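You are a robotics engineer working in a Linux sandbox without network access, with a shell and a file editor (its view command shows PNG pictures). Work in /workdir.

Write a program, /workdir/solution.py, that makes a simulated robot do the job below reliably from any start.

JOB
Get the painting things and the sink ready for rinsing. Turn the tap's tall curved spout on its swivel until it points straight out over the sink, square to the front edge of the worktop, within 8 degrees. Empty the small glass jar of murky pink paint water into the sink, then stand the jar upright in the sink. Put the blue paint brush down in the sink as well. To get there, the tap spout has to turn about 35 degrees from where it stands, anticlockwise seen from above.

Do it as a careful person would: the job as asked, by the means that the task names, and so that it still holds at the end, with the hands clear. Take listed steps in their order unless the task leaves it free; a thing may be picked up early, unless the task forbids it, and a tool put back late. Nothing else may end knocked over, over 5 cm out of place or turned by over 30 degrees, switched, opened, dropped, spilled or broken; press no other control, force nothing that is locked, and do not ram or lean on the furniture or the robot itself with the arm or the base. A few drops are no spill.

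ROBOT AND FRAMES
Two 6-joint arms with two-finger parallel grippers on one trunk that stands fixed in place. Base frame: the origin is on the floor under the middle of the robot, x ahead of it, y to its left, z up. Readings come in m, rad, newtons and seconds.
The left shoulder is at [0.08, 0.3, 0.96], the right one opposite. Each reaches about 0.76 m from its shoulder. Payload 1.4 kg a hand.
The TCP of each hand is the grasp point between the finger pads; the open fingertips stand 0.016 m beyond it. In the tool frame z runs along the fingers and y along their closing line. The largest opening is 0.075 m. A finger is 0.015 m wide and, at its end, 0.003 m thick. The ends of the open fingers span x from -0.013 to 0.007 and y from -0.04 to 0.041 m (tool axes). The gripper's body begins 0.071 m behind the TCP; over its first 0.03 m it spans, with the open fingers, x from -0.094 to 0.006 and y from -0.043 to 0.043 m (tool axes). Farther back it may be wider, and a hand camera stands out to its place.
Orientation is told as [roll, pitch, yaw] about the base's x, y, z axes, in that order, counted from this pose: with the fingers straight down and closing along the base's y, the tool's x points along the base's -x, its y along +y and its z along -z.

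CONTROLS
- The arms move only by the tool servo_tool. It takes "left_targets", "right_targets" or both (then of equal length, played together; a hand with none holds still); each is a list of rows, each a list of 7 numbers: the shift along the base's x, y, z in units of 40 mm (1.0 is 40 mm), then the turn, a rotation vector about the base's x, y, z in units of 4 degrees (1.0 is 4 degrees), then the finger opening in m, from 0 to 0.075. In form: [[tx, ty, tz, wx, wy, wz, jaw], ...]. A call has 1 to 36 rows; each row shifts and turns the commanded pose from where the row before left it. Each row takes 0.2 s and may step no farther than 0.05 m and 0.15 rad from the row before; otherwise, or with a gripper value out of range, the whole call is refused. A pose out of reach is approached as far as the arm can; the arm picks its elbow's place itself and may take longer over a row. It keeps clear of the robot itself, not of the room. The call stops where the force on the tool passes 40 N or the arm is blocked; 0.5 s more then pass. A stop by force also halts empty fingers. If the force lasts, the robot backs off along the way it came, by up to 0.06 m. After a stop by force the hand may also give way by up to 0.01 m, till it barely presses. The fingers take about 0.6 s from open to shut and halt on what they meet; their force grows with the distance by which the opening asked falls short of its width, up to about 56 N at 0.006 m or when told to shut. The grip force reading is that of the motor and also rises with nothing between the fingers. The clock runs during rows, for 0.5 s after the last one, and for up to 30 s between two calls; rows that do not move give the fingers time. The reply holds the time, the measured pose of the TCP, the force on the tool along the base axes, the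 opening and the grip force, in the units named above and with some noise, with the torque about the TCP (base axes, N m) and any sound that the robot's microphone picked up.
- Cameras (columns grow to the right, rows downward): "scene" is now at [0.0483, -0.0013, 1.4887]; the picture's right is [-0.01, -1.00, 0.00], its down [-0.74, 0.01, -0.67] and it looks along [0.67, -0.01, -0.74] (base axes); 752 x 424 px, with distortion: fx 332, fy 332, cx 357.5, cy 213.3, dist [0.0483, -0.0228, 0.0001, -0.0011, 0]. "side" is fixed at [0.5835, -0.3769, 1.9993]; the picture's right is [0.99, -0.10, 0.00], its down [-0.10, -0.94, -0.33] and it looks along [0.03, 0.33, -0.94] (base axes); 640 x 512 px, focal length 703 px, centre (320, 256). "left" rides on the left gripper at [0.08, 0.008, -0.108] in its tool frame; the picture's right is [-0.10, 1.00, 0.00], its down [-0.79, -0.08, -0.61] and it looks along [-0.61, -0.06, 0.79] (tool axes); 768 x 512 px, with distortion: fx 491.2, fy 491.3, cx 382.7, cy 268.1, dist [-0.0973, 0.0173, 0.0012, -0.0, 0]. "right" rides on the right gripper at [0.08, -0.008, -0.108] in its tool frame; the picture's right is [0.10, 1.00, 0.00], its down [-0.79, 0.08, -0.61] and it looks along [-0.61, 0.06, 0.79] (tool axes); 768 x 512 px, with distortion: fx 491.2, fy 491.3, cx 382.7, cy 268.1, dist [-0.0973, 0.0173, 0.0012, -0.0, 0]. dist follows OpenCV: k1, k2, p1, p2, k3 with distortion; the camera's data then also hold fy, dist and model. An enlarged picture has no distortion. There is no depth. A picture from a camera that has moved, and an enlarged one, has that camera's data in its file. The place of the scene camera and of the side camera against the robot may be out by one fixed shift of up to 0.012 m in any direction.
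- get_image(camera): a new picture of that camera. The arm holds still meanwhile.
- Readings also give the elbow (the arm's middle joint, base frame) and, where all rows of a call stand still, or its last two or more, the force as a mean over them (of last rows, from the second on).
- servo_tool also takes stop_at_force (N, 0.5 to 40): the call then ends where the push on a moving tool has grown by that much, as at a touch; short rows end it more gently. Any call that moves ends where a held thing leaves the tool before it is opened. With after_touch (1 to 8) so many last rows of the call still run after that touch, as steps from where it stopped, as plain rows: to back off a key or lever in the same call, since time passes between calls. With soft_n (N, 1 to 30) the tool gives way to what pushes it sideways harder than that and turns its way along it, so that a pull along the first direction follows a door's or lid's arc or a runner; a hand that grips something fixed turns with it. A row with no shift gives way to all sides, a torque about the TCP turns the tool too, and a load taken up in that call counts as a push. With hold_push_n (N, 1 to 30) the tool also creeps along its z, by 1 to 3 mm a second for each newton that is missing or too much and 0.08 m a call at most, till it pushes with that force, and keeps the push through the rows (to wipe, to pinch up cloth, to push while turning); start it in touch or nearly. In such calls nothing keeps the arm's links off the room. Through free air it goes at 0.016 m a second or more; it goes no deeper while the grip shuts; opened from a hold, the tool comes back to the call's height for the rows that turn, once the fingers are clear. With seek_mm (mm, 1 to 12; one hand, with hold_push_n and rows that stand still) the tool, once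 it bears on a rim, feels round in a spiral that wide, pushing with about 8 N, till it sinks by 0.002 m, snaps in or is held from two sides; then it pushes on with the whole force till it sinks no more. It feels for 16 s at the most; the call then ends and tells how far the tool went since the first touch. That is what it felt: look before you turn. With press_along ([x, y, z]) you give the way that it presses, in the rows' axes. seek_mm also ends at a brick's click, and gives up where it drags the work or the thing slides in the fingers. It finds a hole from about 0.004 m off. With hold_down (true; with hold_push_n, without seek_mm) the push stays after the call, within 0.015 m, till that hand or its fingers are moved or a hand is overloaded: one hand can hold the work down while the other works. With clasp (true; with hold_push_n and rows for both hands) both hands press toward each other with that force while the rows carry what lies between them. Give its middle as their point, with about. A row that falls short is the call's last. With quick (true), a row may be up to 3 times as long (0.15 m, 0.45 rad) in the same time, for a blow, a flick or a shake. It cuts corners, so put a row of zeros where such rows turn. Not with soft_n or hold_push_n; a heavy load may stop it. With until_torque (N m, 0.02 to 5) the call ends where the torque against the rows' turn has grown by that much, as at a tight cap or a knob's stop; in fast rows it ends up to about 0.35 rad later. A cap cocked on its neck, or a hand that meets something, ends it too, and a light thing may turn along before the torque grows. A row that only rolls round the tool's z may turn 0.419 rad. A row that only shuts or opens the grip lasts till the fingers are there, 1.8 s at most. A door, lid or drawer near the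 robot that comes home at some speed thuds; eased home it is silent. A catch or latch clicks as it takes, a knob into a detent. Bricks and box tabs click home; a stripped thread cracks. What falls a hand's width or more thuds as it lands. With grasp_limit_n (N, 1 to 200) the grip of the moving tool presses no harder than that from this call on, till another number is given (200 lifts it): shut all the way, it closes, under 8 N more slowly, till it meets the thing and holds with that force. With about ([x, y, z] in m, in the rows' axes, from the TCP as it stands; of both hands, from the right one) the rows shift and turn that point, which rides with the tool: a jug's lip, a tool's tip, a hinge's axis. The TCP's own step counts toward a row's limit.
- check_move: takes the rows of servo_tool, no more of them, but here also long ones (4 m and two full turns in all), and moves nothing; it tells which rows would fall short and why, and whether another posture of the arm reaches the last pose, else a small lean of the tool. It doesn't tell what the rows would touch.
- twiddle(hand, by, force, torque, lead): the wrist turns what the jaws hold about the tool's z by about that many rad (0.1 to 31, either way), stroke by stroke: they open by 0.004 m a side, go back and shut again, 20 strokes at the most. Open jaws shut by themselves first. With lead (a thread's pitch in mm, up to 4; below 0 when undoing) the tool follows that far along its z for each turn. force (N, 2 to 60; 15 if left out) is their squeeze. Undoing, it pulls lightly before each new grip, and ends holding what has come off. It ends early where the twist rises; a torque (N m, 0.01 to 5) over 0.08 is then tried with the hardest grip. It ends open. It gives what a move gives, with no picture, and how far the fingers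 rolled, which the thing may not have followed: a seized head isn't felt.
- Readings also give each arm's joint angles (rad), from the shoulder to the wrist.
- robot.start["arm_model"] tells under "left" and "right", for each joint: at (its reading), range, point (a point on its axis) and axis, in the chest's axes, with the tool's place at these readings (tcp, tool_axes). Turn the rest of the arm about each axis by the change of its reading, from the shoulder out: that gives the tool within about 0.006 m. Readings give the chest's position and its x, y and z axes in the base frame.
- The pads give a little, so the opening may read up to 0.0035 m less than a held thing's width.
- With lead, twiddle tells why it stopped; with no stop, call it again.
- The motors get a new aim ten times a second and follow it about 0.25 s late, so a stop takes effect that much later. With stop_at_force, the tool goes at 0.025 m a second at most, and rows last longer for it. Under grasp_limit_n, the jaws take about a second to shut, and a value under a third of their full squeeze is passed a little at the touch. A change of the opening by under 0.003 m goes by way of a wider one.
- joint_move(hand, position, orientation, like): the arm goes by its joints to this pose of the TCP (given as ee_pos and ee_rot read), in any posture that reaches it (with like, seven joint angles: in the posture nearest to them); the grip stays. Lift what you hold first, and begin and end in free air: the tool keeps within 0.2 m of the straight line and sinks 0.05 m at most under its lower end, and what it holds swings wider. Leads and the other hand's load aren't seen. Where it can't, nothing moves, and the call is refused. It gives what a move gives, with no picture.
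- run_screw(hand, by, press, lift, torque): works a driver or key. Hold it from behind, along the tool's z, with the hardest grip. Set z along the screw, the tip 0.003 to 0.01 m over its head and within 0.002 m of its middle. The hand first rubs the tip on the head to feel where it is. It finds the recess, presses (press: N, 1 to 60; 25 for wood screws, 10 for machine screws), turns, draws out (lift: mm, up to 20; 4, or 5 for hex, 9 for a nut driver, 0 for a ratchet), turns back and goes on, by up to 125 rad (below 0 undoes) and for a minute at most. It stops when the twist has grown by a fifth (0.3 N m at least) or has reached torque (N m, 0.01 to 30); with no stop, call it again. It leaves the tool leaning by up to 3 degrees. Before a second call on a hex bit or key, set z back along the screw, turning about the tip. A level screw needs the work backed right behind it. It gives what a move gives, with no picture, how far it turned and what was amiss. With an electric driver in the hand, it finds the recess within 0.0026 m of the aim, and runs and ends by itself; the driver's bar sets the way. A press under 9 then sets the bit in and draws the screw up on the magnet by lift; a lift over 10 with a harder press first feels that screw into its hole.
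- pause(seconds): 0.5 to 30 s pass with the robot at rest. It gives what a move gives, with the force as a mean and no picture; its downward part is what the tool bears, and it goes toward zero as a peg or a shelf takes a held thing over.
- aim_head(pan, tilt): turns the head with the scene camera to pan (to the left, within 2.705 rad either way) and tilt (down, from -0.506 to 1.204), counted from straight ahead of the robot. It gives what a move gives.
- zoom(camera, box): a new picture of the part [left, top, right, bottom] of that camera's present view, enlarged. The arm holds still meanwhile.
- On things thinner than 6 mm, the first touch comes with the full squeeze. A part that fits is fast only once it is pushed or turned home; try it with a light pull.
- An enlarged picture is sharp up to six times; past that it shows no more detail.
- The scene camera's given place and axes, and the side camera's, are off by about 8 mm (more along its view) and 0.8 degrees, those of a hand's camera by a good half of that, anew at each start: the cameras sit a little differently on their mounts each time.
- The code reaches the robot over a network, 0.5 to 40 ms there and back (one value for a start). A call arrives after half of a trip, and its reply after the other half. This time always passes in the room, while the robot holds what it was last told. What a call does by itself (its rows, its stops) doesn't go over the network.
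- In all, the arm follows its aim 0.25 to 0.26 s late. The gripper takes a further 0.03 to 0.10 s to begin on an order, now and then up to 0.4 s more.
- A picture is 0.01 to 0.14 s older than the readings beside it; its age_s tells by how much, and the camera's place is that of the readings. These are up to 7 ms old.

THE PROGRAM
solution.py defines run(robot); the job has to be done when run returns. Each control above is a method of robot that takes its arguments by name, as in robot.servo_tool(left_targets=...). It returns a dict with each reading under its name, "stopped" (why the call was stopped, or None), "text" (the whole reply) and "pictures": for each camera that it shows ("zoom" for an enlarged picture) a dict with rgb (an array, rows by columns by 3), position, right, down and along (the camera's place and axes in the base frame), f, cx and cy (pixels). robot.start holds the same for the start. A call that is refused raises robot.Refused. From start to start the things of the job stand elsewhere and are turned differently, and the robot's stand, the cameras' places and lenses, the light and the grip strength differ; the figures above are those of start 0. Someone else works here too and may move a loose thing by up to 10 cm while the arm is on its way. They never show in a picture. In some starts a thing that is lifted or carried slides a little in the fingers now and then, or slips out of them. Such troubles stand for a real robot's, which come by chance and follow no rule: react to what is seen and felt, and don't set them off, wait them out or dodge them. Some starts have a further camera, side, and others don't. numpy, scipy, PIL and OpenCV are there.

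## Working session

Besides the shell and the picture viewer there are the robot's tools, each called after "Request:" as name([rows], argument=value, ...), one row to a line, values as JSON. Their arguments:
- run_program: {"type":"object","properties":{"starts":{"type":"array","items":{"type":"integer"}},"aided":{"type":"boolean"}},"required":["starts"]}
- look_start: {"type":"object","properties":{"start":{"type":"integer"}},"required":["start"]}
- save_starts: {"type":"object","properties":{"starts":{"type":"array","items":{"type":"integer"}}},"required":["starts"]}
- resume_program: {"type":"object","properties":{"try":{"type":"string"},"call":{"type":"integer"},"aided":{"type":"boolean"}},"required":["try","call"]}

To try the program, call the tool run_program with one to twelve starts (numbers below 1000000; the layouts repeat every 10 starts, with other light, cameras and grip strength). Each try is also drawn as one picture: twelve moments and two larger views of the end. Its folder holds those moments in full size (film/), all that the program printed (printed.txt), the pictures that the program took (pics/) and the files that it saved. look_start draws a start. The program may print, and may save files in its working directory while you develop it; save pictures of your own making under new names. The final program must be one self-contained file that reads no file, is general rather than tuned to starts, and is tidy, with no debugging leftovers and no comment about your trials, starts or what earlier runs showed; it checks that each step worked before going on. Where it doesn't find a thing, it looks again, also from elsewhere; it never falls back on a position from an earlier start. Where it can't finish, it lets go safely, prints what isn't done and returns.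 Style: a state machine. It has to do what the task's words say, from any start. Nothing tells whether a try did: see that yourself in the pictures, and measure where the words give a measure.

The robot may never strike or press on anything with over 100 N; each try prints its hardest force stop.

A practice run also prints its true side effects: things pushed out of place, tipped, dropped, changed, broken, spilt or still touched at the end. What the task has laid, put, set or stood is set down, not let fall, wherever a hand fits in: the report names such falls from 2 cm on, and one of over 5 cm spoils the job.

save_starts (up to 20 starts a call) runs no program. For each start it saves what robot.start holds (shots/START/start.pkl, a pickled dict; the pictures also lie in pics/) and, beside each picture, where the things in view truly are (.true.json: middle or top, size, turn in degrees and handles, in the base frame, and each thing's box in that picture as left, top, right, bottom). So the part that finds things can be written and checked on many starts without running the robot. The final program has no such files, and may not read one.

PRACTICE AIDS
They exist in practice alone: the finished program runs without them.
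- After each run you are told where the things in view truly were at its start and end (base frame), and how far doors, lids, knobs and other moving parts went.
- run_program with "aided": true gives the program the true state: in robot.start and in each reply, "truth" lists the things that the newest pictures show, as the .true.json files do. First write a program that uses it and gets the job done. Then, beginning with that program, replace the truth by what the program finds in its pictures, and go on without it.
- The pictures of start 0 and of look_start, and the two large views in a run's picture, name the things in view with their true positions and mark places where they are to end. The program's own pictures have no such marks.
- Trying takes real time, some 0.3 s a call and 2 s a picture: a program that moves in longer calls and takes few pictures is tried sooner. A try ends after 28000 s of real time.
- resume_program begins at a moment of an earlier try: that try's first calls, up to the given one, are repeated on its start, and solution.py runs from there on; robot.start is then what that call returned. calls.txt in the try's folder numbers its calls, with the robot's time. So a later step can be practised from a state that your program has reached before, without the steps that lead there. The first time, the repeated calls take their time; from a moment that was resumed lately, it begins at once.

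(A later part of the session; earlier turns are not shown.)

View /workdir/v/m0.png

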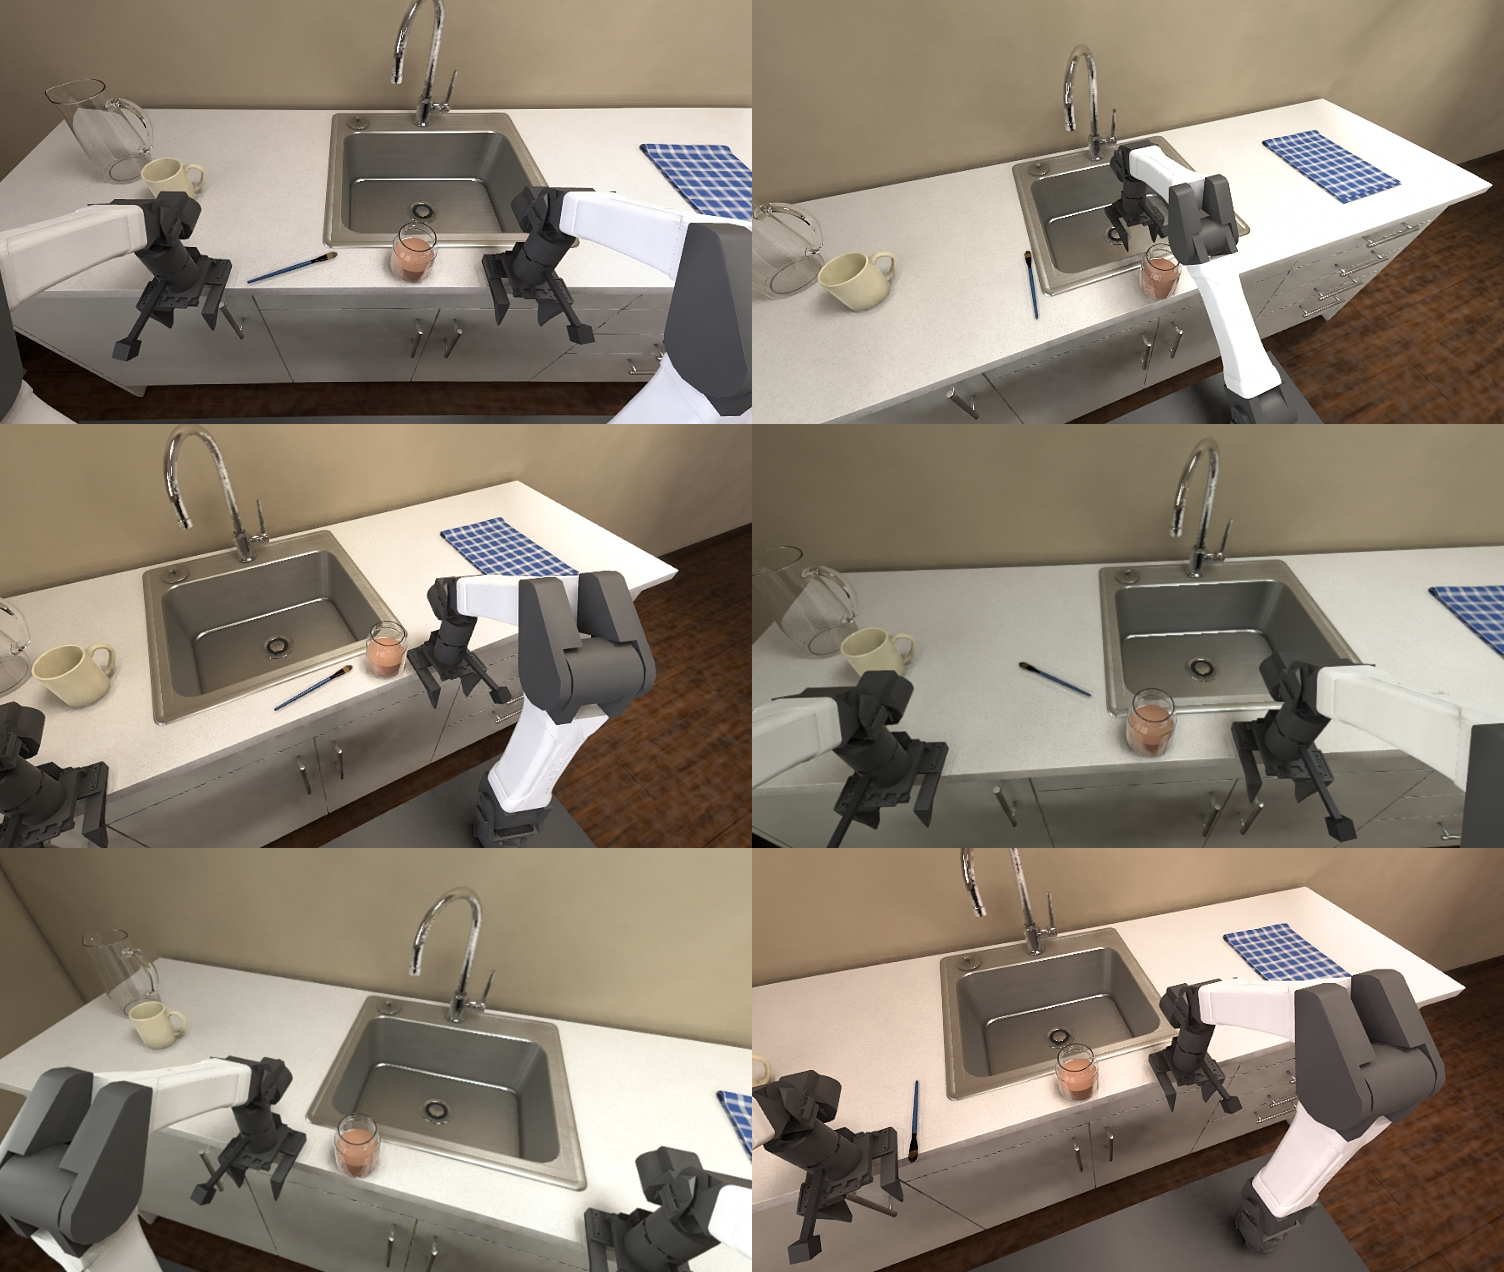

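View /workdir/v/m1.png

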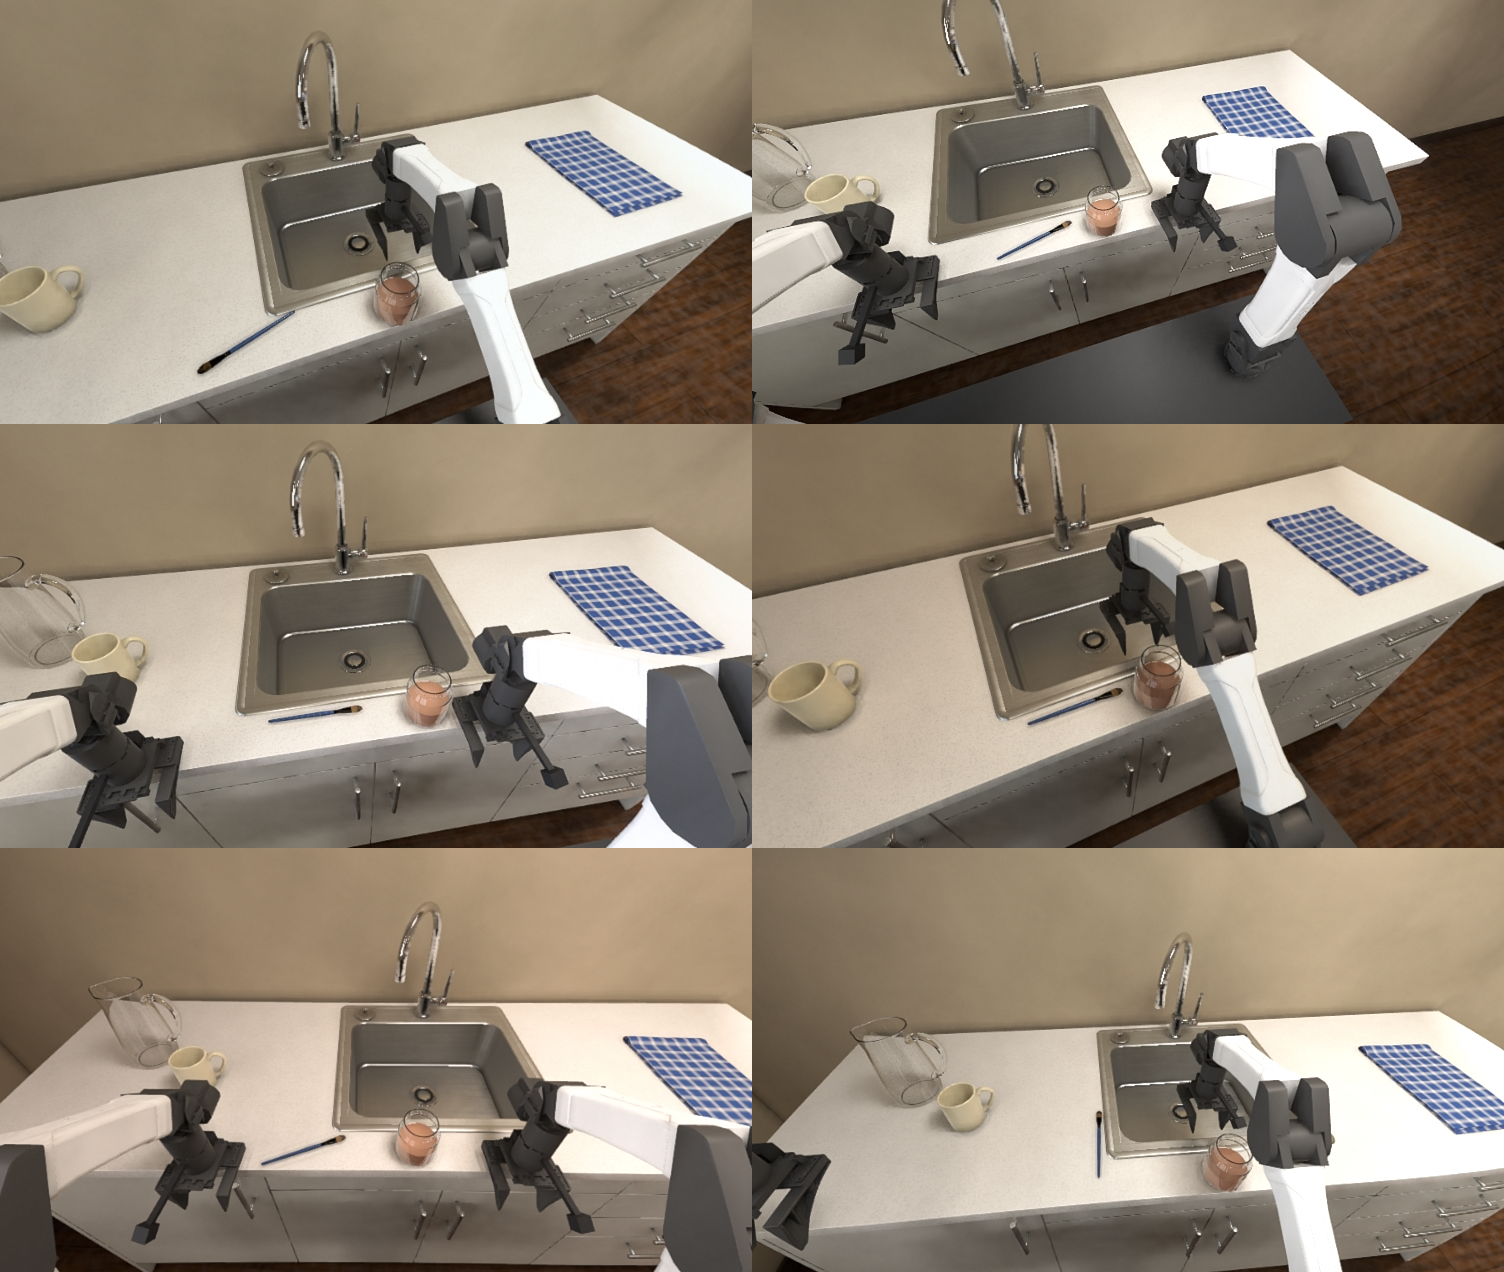

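```bash
cd /workdir; cat > solution.py <<'E'
import numpy as np, pickle
def run(robot):
    out=[]
    print(robot.start['truth'])
    for cam,box in [('scene',[370,212,460,292]),('scene',[240,235,345,300]),('side',[140,285,245,380]),('side',[400,210,640,420])]:
        r=robot.zoom(camera=cam,box=box)
        print(r['text']); print({k:{a:(b if a!='rgb' else b.shape) for a,b in v.items()} for k,v in r['pictures'].items()})
    r=robot.aim_head(pan=-0.2,tilt=0.55)
    print(r['text'], list(r['pictures']), list(r))
    r=robot.zoom(camera='scene',box=[250,50,460,250])
    r=robot.servo_tool(right_targets=[[0,0,1,0,0,0,0.075]]*6,left_targets=[[0,0,1,0,0,0,0.075]]*6)
    print(r['text'], list(r['pictures']), list(r))
    r=robot.check_move(right_targets=[[5,0,0,0,0,0,0.075]]*3)
    print(r['text'], {k:v for k,v in r.items() if k not in('pictures','text')})
    r=robot.get_image(camera='right')
    print(r['text'], list(r['pictures']), list(r))
E
```

```text
(no output)
```

Request:
run_program(starts=[0], aided=true)

```text
start 0: the program ran to its end; ended at 3 s after 9 calls; force stops 0; side effects: none; picture: runs/002_start0/film.png
truly, at the start (base frame, m): tap spout middle [0.848, -0.155, 1.182], turned to -35.0 degrees (shut 0.0, open 60.0); rinse jar middle [0.409, -0.11, 0.958], turned 170.0 degrees; sink bowl middle [0.679, -0.2, 0.752], turned -90.0 degrees; sink bowl inside top [0.677, -0.2, 0.74], turned -90.0 degrees; blue wash brush middle [0.404, 0.121, 0.914], turned -69.0 degrees; mug middle [0.6, 0.391, 0.957], turned -60.0 degrees; cupboard door middle [0.411, 0.528, 0.515], turned to 0.0 degrees (shut 0.0, open 94.0)
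truly, at the end (base frame, m): tap spout middle [0.848, -0.155, 1.182], turned to -35.0 degrees (shut 0.0, open 60.0); rinse jar middle [0.409, -0.11, 0.958], turned 170.0 degrees; sink bowl middle [0.679, -0.2, 0.752], turned -90.0 degrees; sink bowl inside top [0.677, -0.2, 0.74], turned -90.0 degrees; blue wash brush middle [0.404, 0.121, 0.914], turned -69.0 degrees; mug middle [0.6, 0.391, 0.957], turned -60.0 degrees
truly, parts that move: tap spout turns from 0 (shut) to 60 (open) degrees: -35 at the start, -35 to -35 on the way, -35 at the end; cupboard door turns from 0 (shut) to 94 (open) degrees: 0 at the start, 0 to 0 on the way, 0 at the end
ap: 0.0751
right_gripper_force: 0.1
right_joint angles: [-0.007, 0.079, 0.0, 1.513, 1.497, 1.578, -0.01]
right_elbow: [0.1025, -0.2967, 1.2228]
right hand out of reach, approached as far as the arm can: row 4 (row 4: joint 4 at its end (1 is at the shoulder); short by 0.01 m and 0.0 rad)
left joints allow a turn about the tool's z of: [1.92, -1.92]
right joints allow a turn about the tool's z of: [2.094, -2.094]
chest position: [-0.0001, 0.0001, 0.9599]
chest axes: [[1.0, 0.0, 0.0], [0.0, 1.0, 0.0], [0.0, 0.0, 1.0]]
head pan, tilt: [-0.201, 0.55] [] ['stopped', 'text', 't', 'left_ee_pos', 'left_ee_rot', 'left_ft_force', 'left_moment', 'left_finger_gap', 'left_gripper_force', 'left_joint angles', 'left_elbow', 'left hand out of reach, approached as far as the arm can', 'right_ee_pos', 'right_ee_rot', 'right_ft_force', 'right_moment', 'right_finger_gap', 'right_gripper_force', 'right_joint angles', 'right_elbow', 'right hand out of reach, approached as far as the arm can', "left joints allow a turn about the tool's z of", "right joints allow a turn about the tool's z of", 'chest position', 'chest axes', 'head pan, tilt',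 'truth', 'pictures']
right hand would fall short: row 1, 2, 3 (row 1: joint 4 at its end (1 is at the shoulder); short by 0.18 m and 0.0 rad; no clear posture reaches the last pose from here) {'stopped': None, 'right hand would fall short': 'row 1, 2, 3 (row 1: joint 4 at its end (1 is at the shoulder); short by 0.18 m and 0.0 rad; no clear posture reaches the last pose from here)', 'truth': [{'name': 'tap spout', 'centre': [0.848, -0.155, 1.182], 'handles': [[0.756, -0.091, 1.146]], 'moves': 'turns', 'axis': [0.0, 0.0, 1.0], 'pivot': [0.912, -0.2, 1.002], 'now': -35.0, 'shut_open': [0.0, 60.0]}, {'name': 'rinse jar', 'centre': [0.409, -0.11, 0.958], 'size': [0.082, 0.082, 0.096], 'yaw': 170.0, 'tilt': 0, 'foot_top_z': [0.91, 1.005]}, {'name': 'sink bowl', 'centre': [0.679, -0.2, 0.752], 'size': [0.468, 0.381, 0.316], 'yaw': -90.0, 'tilt': 0, 'foot_top_z': [0.594, 0.91]}, {'name': 'sink bowl inside', 'top': [0.677, -0.2, 0.74], 'size': [0.436, 0.346], 'yaw': -90.0}, {'name': 'blue wash brush', 'centre': [0.404, 0.121, 0.914], 'size': [0.18, 0.015, 0.008], 'yaw': -69.0, 'tilt': 0, 'foot_top_z': [0.91, 0.918]}, {'name': 'mug', 'centre': [0.6, 0.391, 0.957], 'size': [0.116, 0.078, 0.095], 'yaw': -60.0, 'tilt': 0, 'foot_top_z': [0.91, 1.005], 'handles': [[0.627, 0.345, 0.965]]}]}
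taken ['right'] ['stopped', 'text', 'taken', 'truth', 'pictures']
```

```bash
cd /workdir; ls runs/002_start0 runs/002_start0/*/; cat runs/002_start0/calls.txt; head -c 3500 runs/002_start0/printed.txt | tail -c 2200; python3 -c "
from PIL import Image
import glob
fs=sorted(glob.glob('runs/002_start0/pics/*zoom*.png'))
print([(f,Image.open(f).size) for f in fs])
"
```

```text
runs/002_start0:
calls.txt
film
film.png
pics
printed.txt
solution.py

runs/002_start0/film/:
00_0s.png
01_0s.png
02_0s.png
03_0s.png
04_0s.png
05_0s.png
06_3s.png
07_3s.png
08_3s.png
09_3s.png
10_3s.png
11_3s.png

runs/002_start0/pics/:
000_left.json
000_left.png
000_right.json
000_right.png
000_scene.json
000_scene.png
000_side.json
000_side.png
001_zoom.json
001_zoom.png
002_zoom.json
002_zoom.png
003_zoom.json
003_zoom.png
004_zoom.json
004_zoom.png
006_zoom.json
006_zoom.png
009_right.json
009_right.png
1 0.1 s zoom
2 0.1 s zoom
3 0.1 s zoom
4 0.1 s zoom
5 1.3 s aim_head
6 1.3 s zoom
7 2.7 s servo_tool
8 2.7 s check_move
9 2.7 s get_image
103, -0.6742]), 'along': array([ 0.6741, -0.0094, -0.7386]), 'f': 1750.5, 'cx': 73.7, 'cy': 6.9, 'age_s': 0.13, 'rgb': (421, 752, 3)}}
6.49 times; it has an f, cx and cy of its own
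{'zoom': {'position': array([ 4.8300e-02, -1.3000e-03,  1.4887e+00]), 'right': array([-0.0139, -0.9999,  0.    ]), 'down': array([-0.7385,  0.0103, -0.6742]), 'along': array([ 0.6741, -0.0094, -0.7386]), 'f': 2153.9, 'cx': 794.6, 'cy': -140.1, 'age_s': 0.117, 'rgb': (421, 752, 3)}}
5.39 times; it has an f, cx and cy of its own
{'zoom': {'position': array([ 0.5835, -0.3769,  1.9993]), 'right': array([ 0.9947, -0.1029,  0.    ]), 'down': array([-0.097 , -0.9375, -0.3342]), 'along': array([ 0.0344,  0.3324, -0.9425]), 'f': 3790.7, 'cx': 1007.2, 'cy': -156.3, 'age_s': 0.112, 'rgb': (512, 640, 3)}}
2.44 times; it has an f, cx and cy of its own
{'zoom': {'position': array([ 0.5835, -0.3769,  1.9993]), 'right': array([ 0.9947, -0.1029,  0.    ]), 'down': array([-0.097 , -0.9375, -0.3342]), 'along': array([ 0.0344,  0.3324, -0.9425]), 'f': 1714.8, 'cx': -140.2, 'cy': 112.2, 'age_s': 0.122, 'rgb': (512, 640, 3)}}
t: 1.3
left_ee_pos: [0.3061, 0.2995, 0.8855]
left_ee_rot: [0.009, -0.003, -0.01]
left_ft_force: [0.6, 0.7, -0.1]
left_moment: [0.0, 0.0, 0.02]
left_finger_gap: 0.075
left_gripper_force: 0.0
left_joint angles: [0.007, 0.136, 0.0, 2.063, 0.939, 1.578, -0.003]
left_elbow: [0.1176, 0.2995, 1.2229]
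right_ee_pos: [0.3099, -0.303, 0.8864]
right_ee_rot: [-0.007, -0.021, 0.0]
right_ft_force: [0.6, 0.5, -0.6]
right_moment: [-0.01, -0.03, 0.0]
right_finger_gap: 0.0751
right_gripper_force: 0.0
right_joint angles: [-0.007, 0.133, 0.0, 2.061, 0.927, 1.578, -0.005]
right_elbow: [0.1156, -0.3006, 1.2257]
chest position: [-0.0001, 0.0001, 0.9599]
chest axes: [[1.0, 0.0, 0.0], [0.0, 1.0, 0.0], [0.0, 0.0, 1.0]]
head pan, tilt: [-0.201, 0.55] [] ['stopped', 'text', 't', 'left_ee_pos', 'left_ee_rot', 'left_ft_force', 'left_moment', 'left_finger_gap', 'left_gripper_force', 'left_joint angles', 'left_elbow', 'right_ee_pos', 'right_ee_rot', 'right_ft_force', 'right_moment', 'right_finger_gap', 'right_gripper_force', 'right_joint angles', 'right_elbow', 'chest position', 'chest axes', 'head pan, tilt', 'truth[('runs/002_start0/pics/001_zoom.png', (752, 421)), ('runs/002_start0/pics/002_zoom.png', (752, 421)), ('runs/002_start0/pics/003_zoom.png', (640, 512)), ('runs/002_start0/pics/004_zoom.png', (640, 512)), ('runs/002_start0/pics/006_zoom.png', (752, 421))]
```

```bash
cd /workdir; cat > mont.py <<'E'
import sys
from PIL import Image
# mont.py out cols scale files...
out,cols,sc=sys.argv[1],int(sys.argv[2]),float(sys.argv[3])
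ims=[Image.open(f).convert('RGB') for f in sys.argv[4:]]
ims=[i.resize((int(i.width*sc),int(i.height*sc)),Image.LANCZOS) for i in ims]
w=max(i.width for i in ims);h=max(i.height for i in ims)
rows=(len(ims)+cols-1)//cols
M=Image.new('RGB',(w*cols,h*rows))
for k,i in enumerate(ims): M.paste(i,((k%cols)*w,(k//cols)*h))
M.save(out)
E
P=runs/002_start0/pics; python3 mont.py v/a.png 2 1 $P/001_zoom.png $P/002_zoom.png $P/003_zoom.png $P/004_zoom.png $P/006_zoom.png $P/009_right.png
```

```text
(no output)
```

View /workdir/v/a.png

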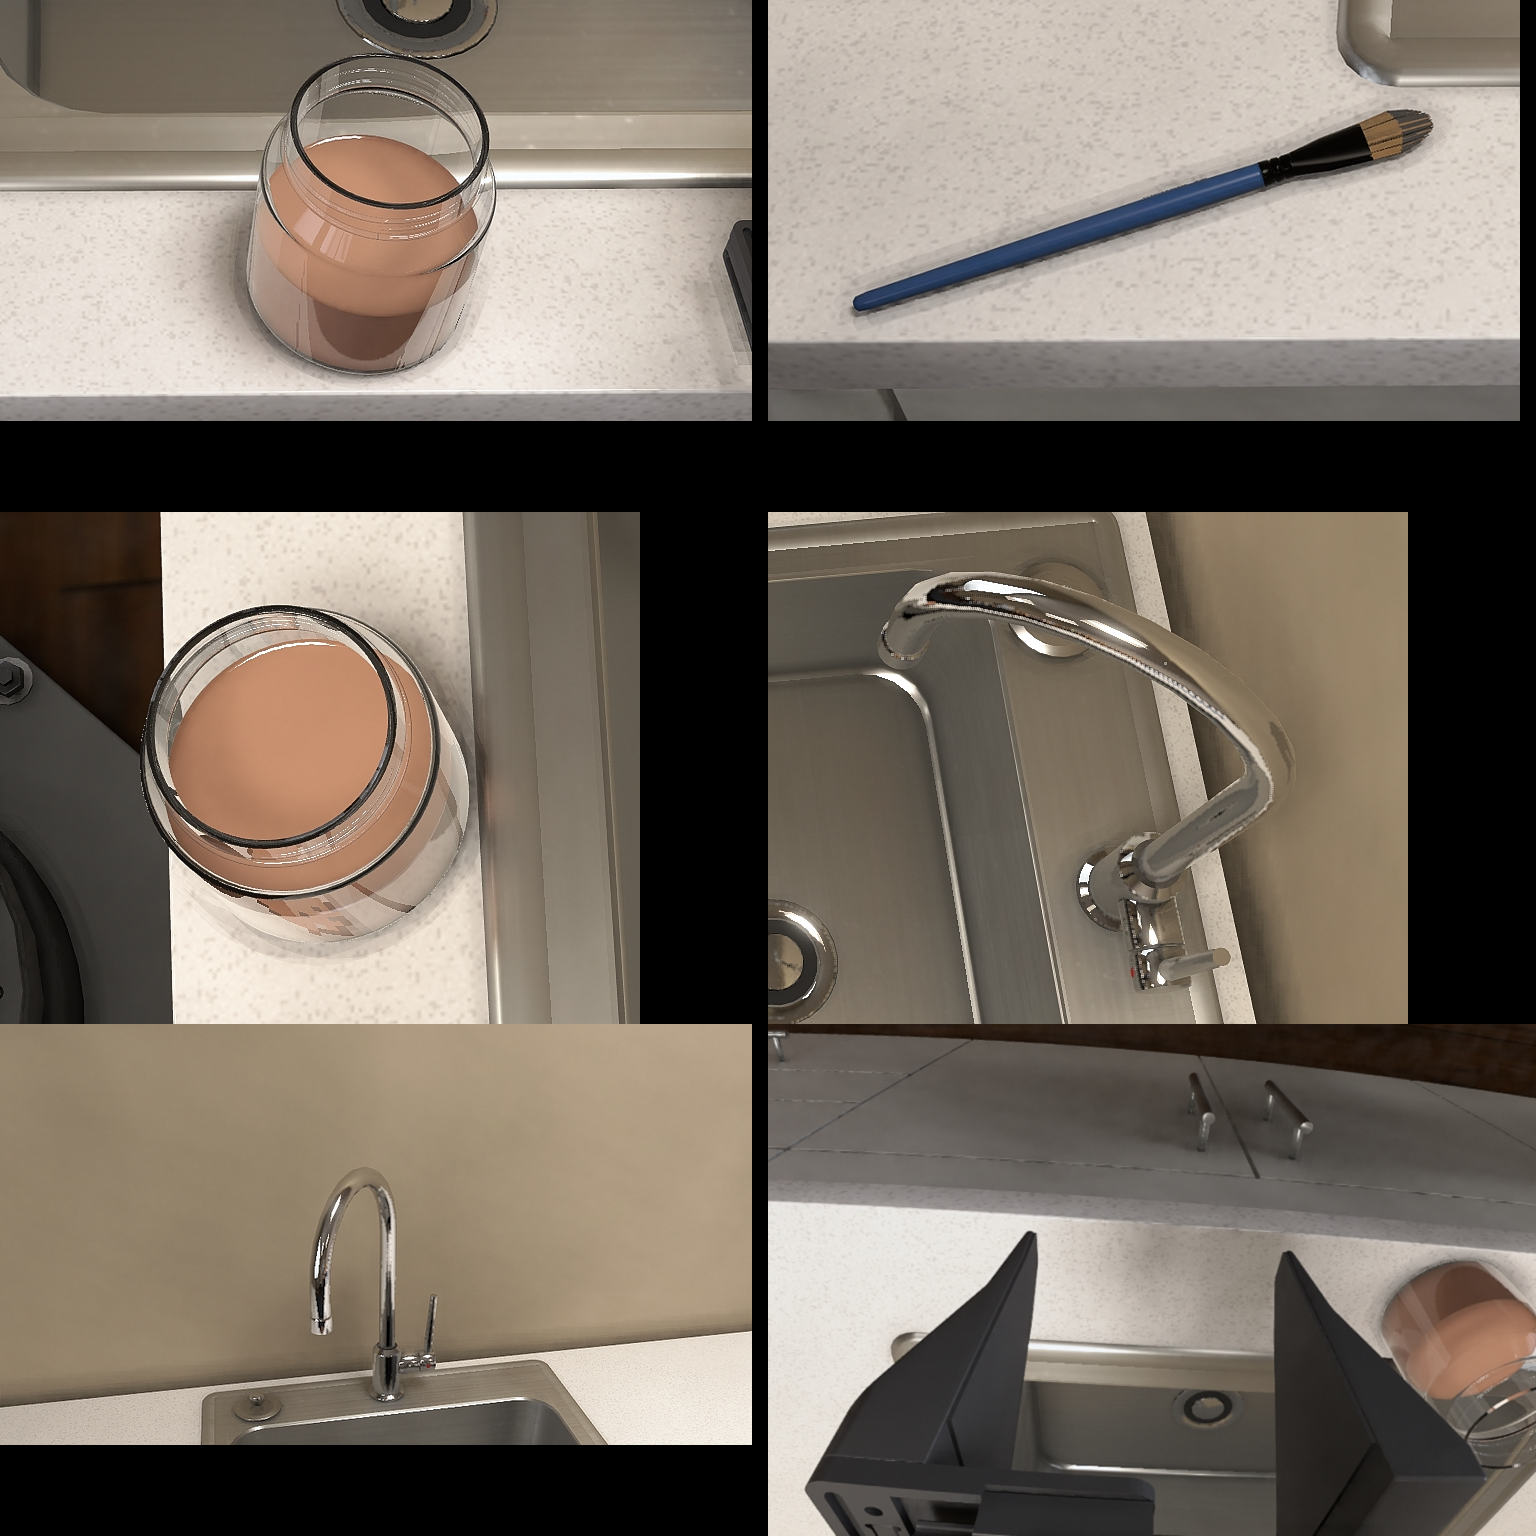

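```bash
mkdir -p /workdir/dev; cd /workdir; cat > dev/kin.py <<'E'
import numpy as np
import cv2
from scipy.spatial.transform import Rotation

UP = np.array([0.0, 0.0, 1.0])
FINGERS_DOWN = np.diag([-1.0, 1.0, -1.0])


def unit(v):
    v = np.asarray(v, float)
    return v / np.linalg.norm(v, axis=-1, keepdims=True)


def turn(rotvec):
    return Rotation.from_rotvec(rotvec).as_matrix()


def rotvec(matrix):
    return Rotation.from_matrix(matrix).as_rotvec()


def heading(angle):
    return np.array([np.cos(angle), np.sin(angle), 0.0])


def wrap(angle):
    return (angle + np.pi) % (2 * np.pi) - np.pi


class Kinematics:
    """Forward and closed-form inverse kinematics of one arm, from the robot's own model."""

    def __init__(self, model, chest):
        used = [i for i, axis in enumerate(model["axis"]) if np.any(axis)]
        self.used = used
        self.at = np.array(model["at"])[used]
        self.low, self.high = np.array(model["range"])[used].T
        self.points = np.array(model["point"])[used] + chest
        self.axes = unit(np.array(model["axis"])[used])
        self.tcp = np.array(model["tcp"]) + chest
        self.tool = Rotation.from_matrix(np.array(model["tool_axes"]).T).as_matrix()
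        base, shoulder, elbow, wrist, yoke, flange = self.points
        centre = flange + self.axes[5] * ((yoke - flange) @ self.axes[5])
        self.base = base
        self.shoulder = np.array([np.linalg.norm((shoulder - base)[:2]), shoulder[2]])
        self.upper = np.linalg.norm(elbow - shoulder)
        self.fore = np.linalg.norm(wrist - elbow)
        self.link = np.linalg.norm(centre - wrist)
        self.centre = self.tool.T @ (centre - self.tcp)
        side = self.axes[1]
        self.signs = np.sign([self.axes[0][2], 1, 1, 1,
                              self.axes[4] @ np.cross(self.tool[:, 2], side), self.axes[5] @ self.tool[:, 2]])
        self.zero = self.at - self.signs * self._angles(self.tcp[None], self.tool[None])[0][0]

    def _angles(self, p, R):
        centre = p + R @ self.centre
        flat = centre[:, :2] - self.base[:2]
        swing = np.arctan2(flat[:, 1], flat[:, 0])
        out = np.stack([np.cos(swing), np.sin(swing), 0 * swing], 1)
        side = np.cross(UP, out)
        z = R[:, :, 2]
        pitch = np.arctan2((z * out).sum(1), z[:, 2])
        pitch = np.where(pitch < -np.pi / 4, pitch + 2 * np.pi, pitch)
        yaw = np.arcsin(np.clip((z * side).sum(1), -1, 1))
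        roll = np.arctan2((R[:, :, 0] * side).sum(1), (R[:, :, 1] * side).sum(1))
        r = np.linalg.norm(flat, axis=1) - self.shoulder[0] - self.link * np.sin(pitch)
        h = centre[:, 2] - self.shoulder[1] - self.link * np.cos(pitch)
        span = np.hypot(r, h)
        bend = np.arccos(np.clip((span ** 2 - self.upper ** 2 - self.fore ** 2) / (2 * self.upper * self.fore), -1, 1))
        lift = np.arctan2(r, h) - np.arctan2(self.fore * np.sin(bend), self.upper + self.fore * np.cos(bend))
        return np.stack([swing, lift, bend, pitch - lift - bend, yaw, roll], 1), self.upper + self.fore - span

    def inverse(self, p, R):
        """Joint angles for n poses, and the length that the arm has to spare in each."""
        angles, spare = self._angles(np.reshape(p, (-1, 3)), np.reshape(R, (-1, 3, 3)))
        return self.zero + self.signs * angles, spare

    def slack(self, q):
        """How far the joints are from their nearest end."""
        return np.minimum(q - self.low, self.high - q).min(-1)

    def frames(self, q):
        """Turn and shift of each link against the model's posture, for n postures."""
        q = np.reshape(q, (-1, 6))
        R, t = np.tile(np.eye(3), (len(q), 1, 1)), np.zeros((len(q), 3))
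        links = []
        for point, axis, angle in zip(self.points, self.axes, (q - self.at).T):
            step = turn(angle[:, None] * axis)
            t = t + np.einsum("nij,nj->ni", R, point - step @ point)
            R = R @ step
            links.append((R, t))
        return links

    def forward(self, q):
        R, t = self.frames(q)[-1]
        return R @ self.tcp + t, R @ self.tool


class View:
    """A picture with its camera."""

    def __init__(self, picture):
        self.rgb = np.asarray(picture["rgb"])
        self.position = np.array(picture["position"], float)
        self.axes = Rotation.from_matrix(np.array([picture[k] for k in ("right", "down", "along")]).T).as_matrix()
        self.focal = np.array([picture["f"], picture.get("fy", picture["f"])], float)
        self.centre = np.array([picture["cx"], picture["cy"]], float)
        self.dist = np.array(picture.get("dist", np.zeros(5)), float)

    def project(self, points):
        local = (np.asarray(points, float) - self.position) @ self.axes
        depth = np.maximum(local[..., 2], 1e-3)
        x, y = local[..., 0] / depth, local[..., 1] / depth
        k1, k2, p1, p2, k3 = self.dist
        r2 = np.minimum(x * x + y * y, 2.5)
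        gain = 1 + r2 * (k1 + r2 * (k2 + r2 * k3))
        u = x * gain + 2 * p1 * x * y + p2 * (r2 + 2 * x * x)
        v = y * gain + 2 * p2 * x * y + p1 * (r2 + 2 * y * y)
        return np.stack([u, v], -1) * self.focal + self.centre

    def rays(self, pixels):
        flat = (np.reshape(pixels, (-1, 1, 2)).astype(float) - self.centre) / self.focal
        flat = cv2.undistortPoints(flat, np.eye(3), self.dist).reshape(-1, 2)
        return unit(np.column_stack([flat, np.ones(len(flat))]) @ self.axes.T)

    def on_level(self, pixels, height):
        rays = self.rays(pixels)
        return self.position + rays * ((height - self.position[2]) / rays[:, 2:])
E
cat > dev/util.py <<'E'
import json,pickle,numpy as np,cv2
from PIL import Image
def loadpic(f):
    f=f[:-4] if f.endswith('.png') else f
    d=json.load(open(f+'.json')); d['rgb']=np.array(Image.open(f+'.png').convert('RGB')); return d
def start(s): return pickle.load(open(f'/workdir/shots/{s}/start.pkl','rb'))
def truth(s): return {t['name']:t for t in json.load(open(f'/workdir/shots/{s%10}/pics/000_scene.true.json'))['things']}
def save(f,a): Image.fromarray(np.asarray(a).astype(np.uint8)).save(f)
def poly(im,pts,c=(0,255,0),closed=False):
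    cv2.polylines(im,[np.round(np.clip(pts,-1e4,1e4)*16).astype(np.int32)],closed,c,1,cv2.LINE_AA,4)
def dots(im,pts,c=(255,0,0),r=1):
    for p in np.reshape(pts,(-1,2)):
        if np.all(np.abs(p)<1e4): cv2.circle(im,tuple(np.round(p*16).astype(int)),int(r*16),c,-1,cv2.LINE_AA,4)
def grid(ims,cols,sc=1):
    ims=[cv2.resize(i,None,fx=sc,fy=sc,interpolation=cv2.INTER_AREA) if sc!=1 else i for i in ims]
    ims=[np.dstack([i]*3) if i.ndim==2 else i for i in ims]
    h=max(i.shape[0] for i in ims);w=max(i.shape[1] for i in ims)
    M=np.zeros((h*((len(ims)+cols-1)//cols),w*cols,3),np.uint8)
    for k,i in enumerate(ims): M[k//cols*h:k//cols*h+i.shape[0],k%cols*w:k%cols*w+i.shape[1]]=i
    return M
E
cat > dev/t1.py <<'E'
from kin import *; from util import *
np.set_printoptions(precision=4,suppress=True)
for s in (0,1,2):
  d=start(s)
  for h in ('left','right'):
    K=Kinematics(d['arm_model'][h],np.array(d['chest position']))
    print(h,K.zero,K.signs,K.upper,K.fore,K.link,K.centre,K.shoulder)
    q=np.random.uniform([-1,-.5,.4,-1.4,.3,-2],[1,1,2.5,1.4,2.8,2],(200,6))
    p,R=K.forward(q); q2,sp=K.inverse(p,R); print(np.percentile(np.abs(q-q2).max(1),[50,90,99]))
    d2=start(1 if s!=1 else 0); p,R=K.forward(np.array(d2[h+'_joint angles'])[K.used]); print(p-d2[h+'_ee_pos'], rotvec(R[0]@(Rotation.from_euler('xyz',d2[h+'_ee_rot']).as_matrix()@FINGERS_DOWN).T))
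print(start(1)['text'])
E
cd dev; python3 t1.py
```

```text
left [-0.0002 -0.0001  0.2405 -0.2405  1.5708 -0.0002] [-1.  1.  1.  1.  1. -1.] 0.26395283669625536 0.2522425420106609 0.07403280401714549 [-0.044  -0.     -0.1663] [0.02   0.9599]
[0.0002 0.0007 3.1417]
[[-0.0002  0.0002  0.0001]] [0.0003 0.     0.001 ]
right [ 0.0001  0.      0.2398 -0.2398  1.5708  0.0002] [ 1.  1.  1.  1. -1.  1.] 0.2640301687307722 0.25223453371812515 0.07391049429422847 [-0.0439 -0.0001 -0.1664] [0.02   0.9599]
[0.0002 0.0008 3.1417]
[[ 0.      0.0002 -0.0003]] [0.0007 0.0004 0.0001]
left [ 0.0003  0.0002  0.2402 -0.2404  1.5708  0.0001] [-1.  1.  1.  1.  1. -1.] 0.26397003617835113 0.25224737857904483 0.07403798160607622 [-0.044   0.0001 -0.1663] [0.02   0.9599]
[0.0003 0.0011 3.1423]
[[-0.  0.  0.]] [ 0.0002 -0.0006  0.0002]
right [-0.0001  0.      0.2402 -0.2401  1.5708 -0.    ] [ 1.  1.  1.  1. -1.  1.] 0.2639685208504985 0.25225780463644726 0.07404230829566678 [-0.0439  0.     -0.1663] [0.02   0.9599]
[0.0003 0.001  3.1419]
[[ 0.      0.     -0.0002]] [-0.0003  0.0004  0.0001]
left [-0.0002 -0.      0.2399 -0.2397  1.5708 -0.0002] [-1.  1.  1.  1.  1. -1.] 0.2640489537945569 0.25221788199887807 0.0739261436202072 [-0.0439 -0.0001 -0.1663] [0.02   0.9599]
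[0.0002 0.0008 3.1419]
[[0.0001 0.0002 0.0001]] [ 0.0004 -0.0001  0.001 ]
right [ 0.0002 -0.0001  0.2401 -0.2399  1.5708  0.0001] [ 1.  1.  1.  1. -1.  1.] 0.2640035795211876 0.25224426653543575 0.07399149730998487 [-0.044  -0.0001 -0.1662] [0.02   0.9599]
[0.0003 0.0009 3.153 ]
[[ 0.0002  0.0002 -0.0003]] [ 0.0008  0.0004 -0.0001]
t: 0.0
left_ee_pos: [0.2377, 0.4639, 1.0346]
left_ee_rot: [0.014, -0.004, 0.003]
left_ft_force: [0.1, 0.1, -0.6]
left_moment: [0.03, 0.0, -0.03]
left_finger_gap: 0.0749
left_gripper_force: 0.1
left_joint angles: [-0.632, 0.023, 0.0, 1.583, 1.524, 1.58, -0.628]
left_elbow: [0.0821, 0.3162, 1.2261]
right_ee_pos: [0.4983, -0.3008, 0.8764]
right_ee_rot: [-0.004, -0.009, 0.005]
right_ft_force: [1.7, -0.1, -0.1]
right_moment: [0.01, -0.02, 0.02]
right_finger_gap: 0.0748
right_gripper_force: 0.1
right_joint angles: [0.0, 0.908, 0.0, 0.925, 1.3, 1.574, -0.005]
right_elbow: [0.2899, -0.2993, 1.1249]
chest position: [-0.0001, -0.0, 0.9599]
chest axes: [[1.0, 0.0, 0.0], [0.0, 1.0, 0.0], [0.0, 0.0, 1.0]]
head pan, tilt: [-0.365, 0.791]
```

```bash
cd /workdir; cat > dev/exp1.py <<'E'

import pickle
np.set_printoptions(precision=4,suppress=True,linewidth=200)
class Arm:
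    def __init__(s,robot,h):
        s.robot=robot;s.h=h;s.kin=Kinematics(robot.start['arm_model'][h],np.array(robot.start['chest position']))
        s.read(robot.start); s.cp=s.p.copy(); s.cR=s.R.copy(); s.jaw=0.075
    def read(s,r):
        s.p=np.array(r[s.h+'_ee_pos']); s.R=Rotation.from_euler('xyz',r[s.h+'_ee_rot']).as_matrix()@FINGERS_DOWN
        s.q=np.array(r[s.h+'_joint angles'])[s.kin.used]; s.F=np.array(r[s.h+'_ft_force']); s.gap=r[s.h+'_finger_gap']; s.r=r
    def play(s,P,Rs,tag='',**k):
        rows=[]
        for p,R in zip(P,Rs):
            rows.append([*((p-s.cp)/0.04),*(np.degrees(rotvec(R@s.cR.T))/4),s.jaw]); s.cp=p.copy(); s.cR=R.copy()
        for i in range(0,len(rows),36):
            r=s.robot.servo_tool(**{s.h+'_targets':[[float(x) for x in w] for w in rows[i:i+36]]},**k); s.read(r)
            print(tag,s.h,'t',r['t'],'cmd',s.cp,'err mm',(s.p-s.cp)*1e3,'deg',np.degrees(rotvec(s.R@s.cR.T)).round(1),'F',s.F,'gap',s.gap,r['stopped'],[ (k,v) for k,v in r.items() if 'reach' in k or 'sound' in k or 'heard' in k])
            if r['stopped']: break
        return r
    def joints(s,q,tag=''):
        q0=s.kin.inverse(s.cp,s.cR)[0][0]; n=int(np.ceil(np.abs(np.array(q)-q0).sum()/0.1))+1
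        return s.play(*s.kin.forward(np.linspace(q0,q,n+1)[1:]),tag)
    def line(s,p,R=None,step=0.03,tag='',**k):
        R=s.cR if R is None else R; p=np.array(p,float); w=rotvec(R@s.cR.T)
        n=int(max(np.ceil(np.linalg.norm(p-s.cp)/step),np.ceil(np.linalg.norm(w)/0.1),1))
        f=np.arange(1,n+1)/n
        return s.play([s.cp+(p-s.cp)*a for a in f],[turn(w*a)@s.cR for a in f],tag,**k)
def zoom_at(robot,cam,view,pts):
    px=view.project(pts); h,w=view.rgb.shape[:2]
    b=[*np.clip(px.min(0),0,[w-9,h-9]),*np.clip(px.max(0),9,[w,h])]
    return View(robot.zoom(camera=cam,box=[int(x) for x in b])['pictures']['zoom'])
def cube(c,s): return np.array(c)+np.array([[a,b,d] for a in(-1,1) for b in(-1,1) for d in(-1,1)])*s
def park(a):
    if a.p[0]>0.4:
        a.line(a.cp+[0.02,0,0.02]); a.line([0.56,a.cp[1],1.0],turn([0,-0.45,0])@FINGERS_DOWN);a.line([0.55,a.cp[1],1.15],turn([0,-0.8,0])@FINGERS_DOWN)
    else:
        a.line([*a.cp[:2],1.035]); a.line([*a.cp[:2],1.12],turn([0,-0.45,0])@FINGERS_DOWN)
    a.joints([-0.9,-0.7,1.9,1.2,1.57,0])
E
cat > dev/run1.py <<'E'
def run(robot):
    T={t['name']:t for t in robot.start['truth']}
    L,R=Arm(robot,'left'),Arm(robot,'right')
    park(L);park(R)
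    c=np.array(T['sink bowl']['centre']); 
    robot.aim_head(pan=float(np.arctan2(c[1],0.63)),tilt=0.75)
    for cam in('scene','side'):
        v=View(robot.get_image(camera=cam)['pictures'][cam])
        zoom_at(robot,cam,v,cube([c[0]+0.02,c[1],0.91],[0.27,0.28,0]))
        zoom_at(robot,cam,v,cube([c[0]+0.16,c[1]+0.04,1.12],[0.1,0.1,0.21]))
        zoom_at(robot,cam,v,cube(T['rinse jar']['centre'],0.05))
    if abs(c[1]+0.2)>0.01: return
    q=R.kin.inverse(np.array([0.55,-0.3,1.2]),turn([0,-np.pi/2,0])@FINGERS_DOWN)[0][0]
    R.joints(q)
    for i in range(3): R.line(R.cp,tag='still')
    for i in range(8): R.line(R.cp+[0,0.002,0],tag='y')
    for i in range(8): R.line(R.cp+[0,-0.002,0],tag='-y')
    for i in range(8): R.line(R.cp+[0,0,0.002],tag='z')
    for i in range(8): R.line(R.cp+[0,0,-0.002],tag='-z')
    zoom_at(robot,'side',v,cube(R.p-[0.18,0,0],[0.22,0.1,0.02]));robot.get_image(camera='right')
    print(R.r['text'])
    R.line(R.cp,turn([np.pi/2,0,0])@R.cR)
    zoom_at(robot,'side',v,cube(R.p-[0.12,0,0],[0.16,0.1,0.02]));robot.get_image(camera='right')
    print(R.r['text'])
    robot.get_image(camera='scene')
    R.jaw=0;R.line(R.cp);R.line(R.cp);robot.get_image(camera='right')
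    print(R.r['text'])
E
cat dev/kin.py dev/exp1.py dev/run1.py > solution.py
```

```text
(no output)
```

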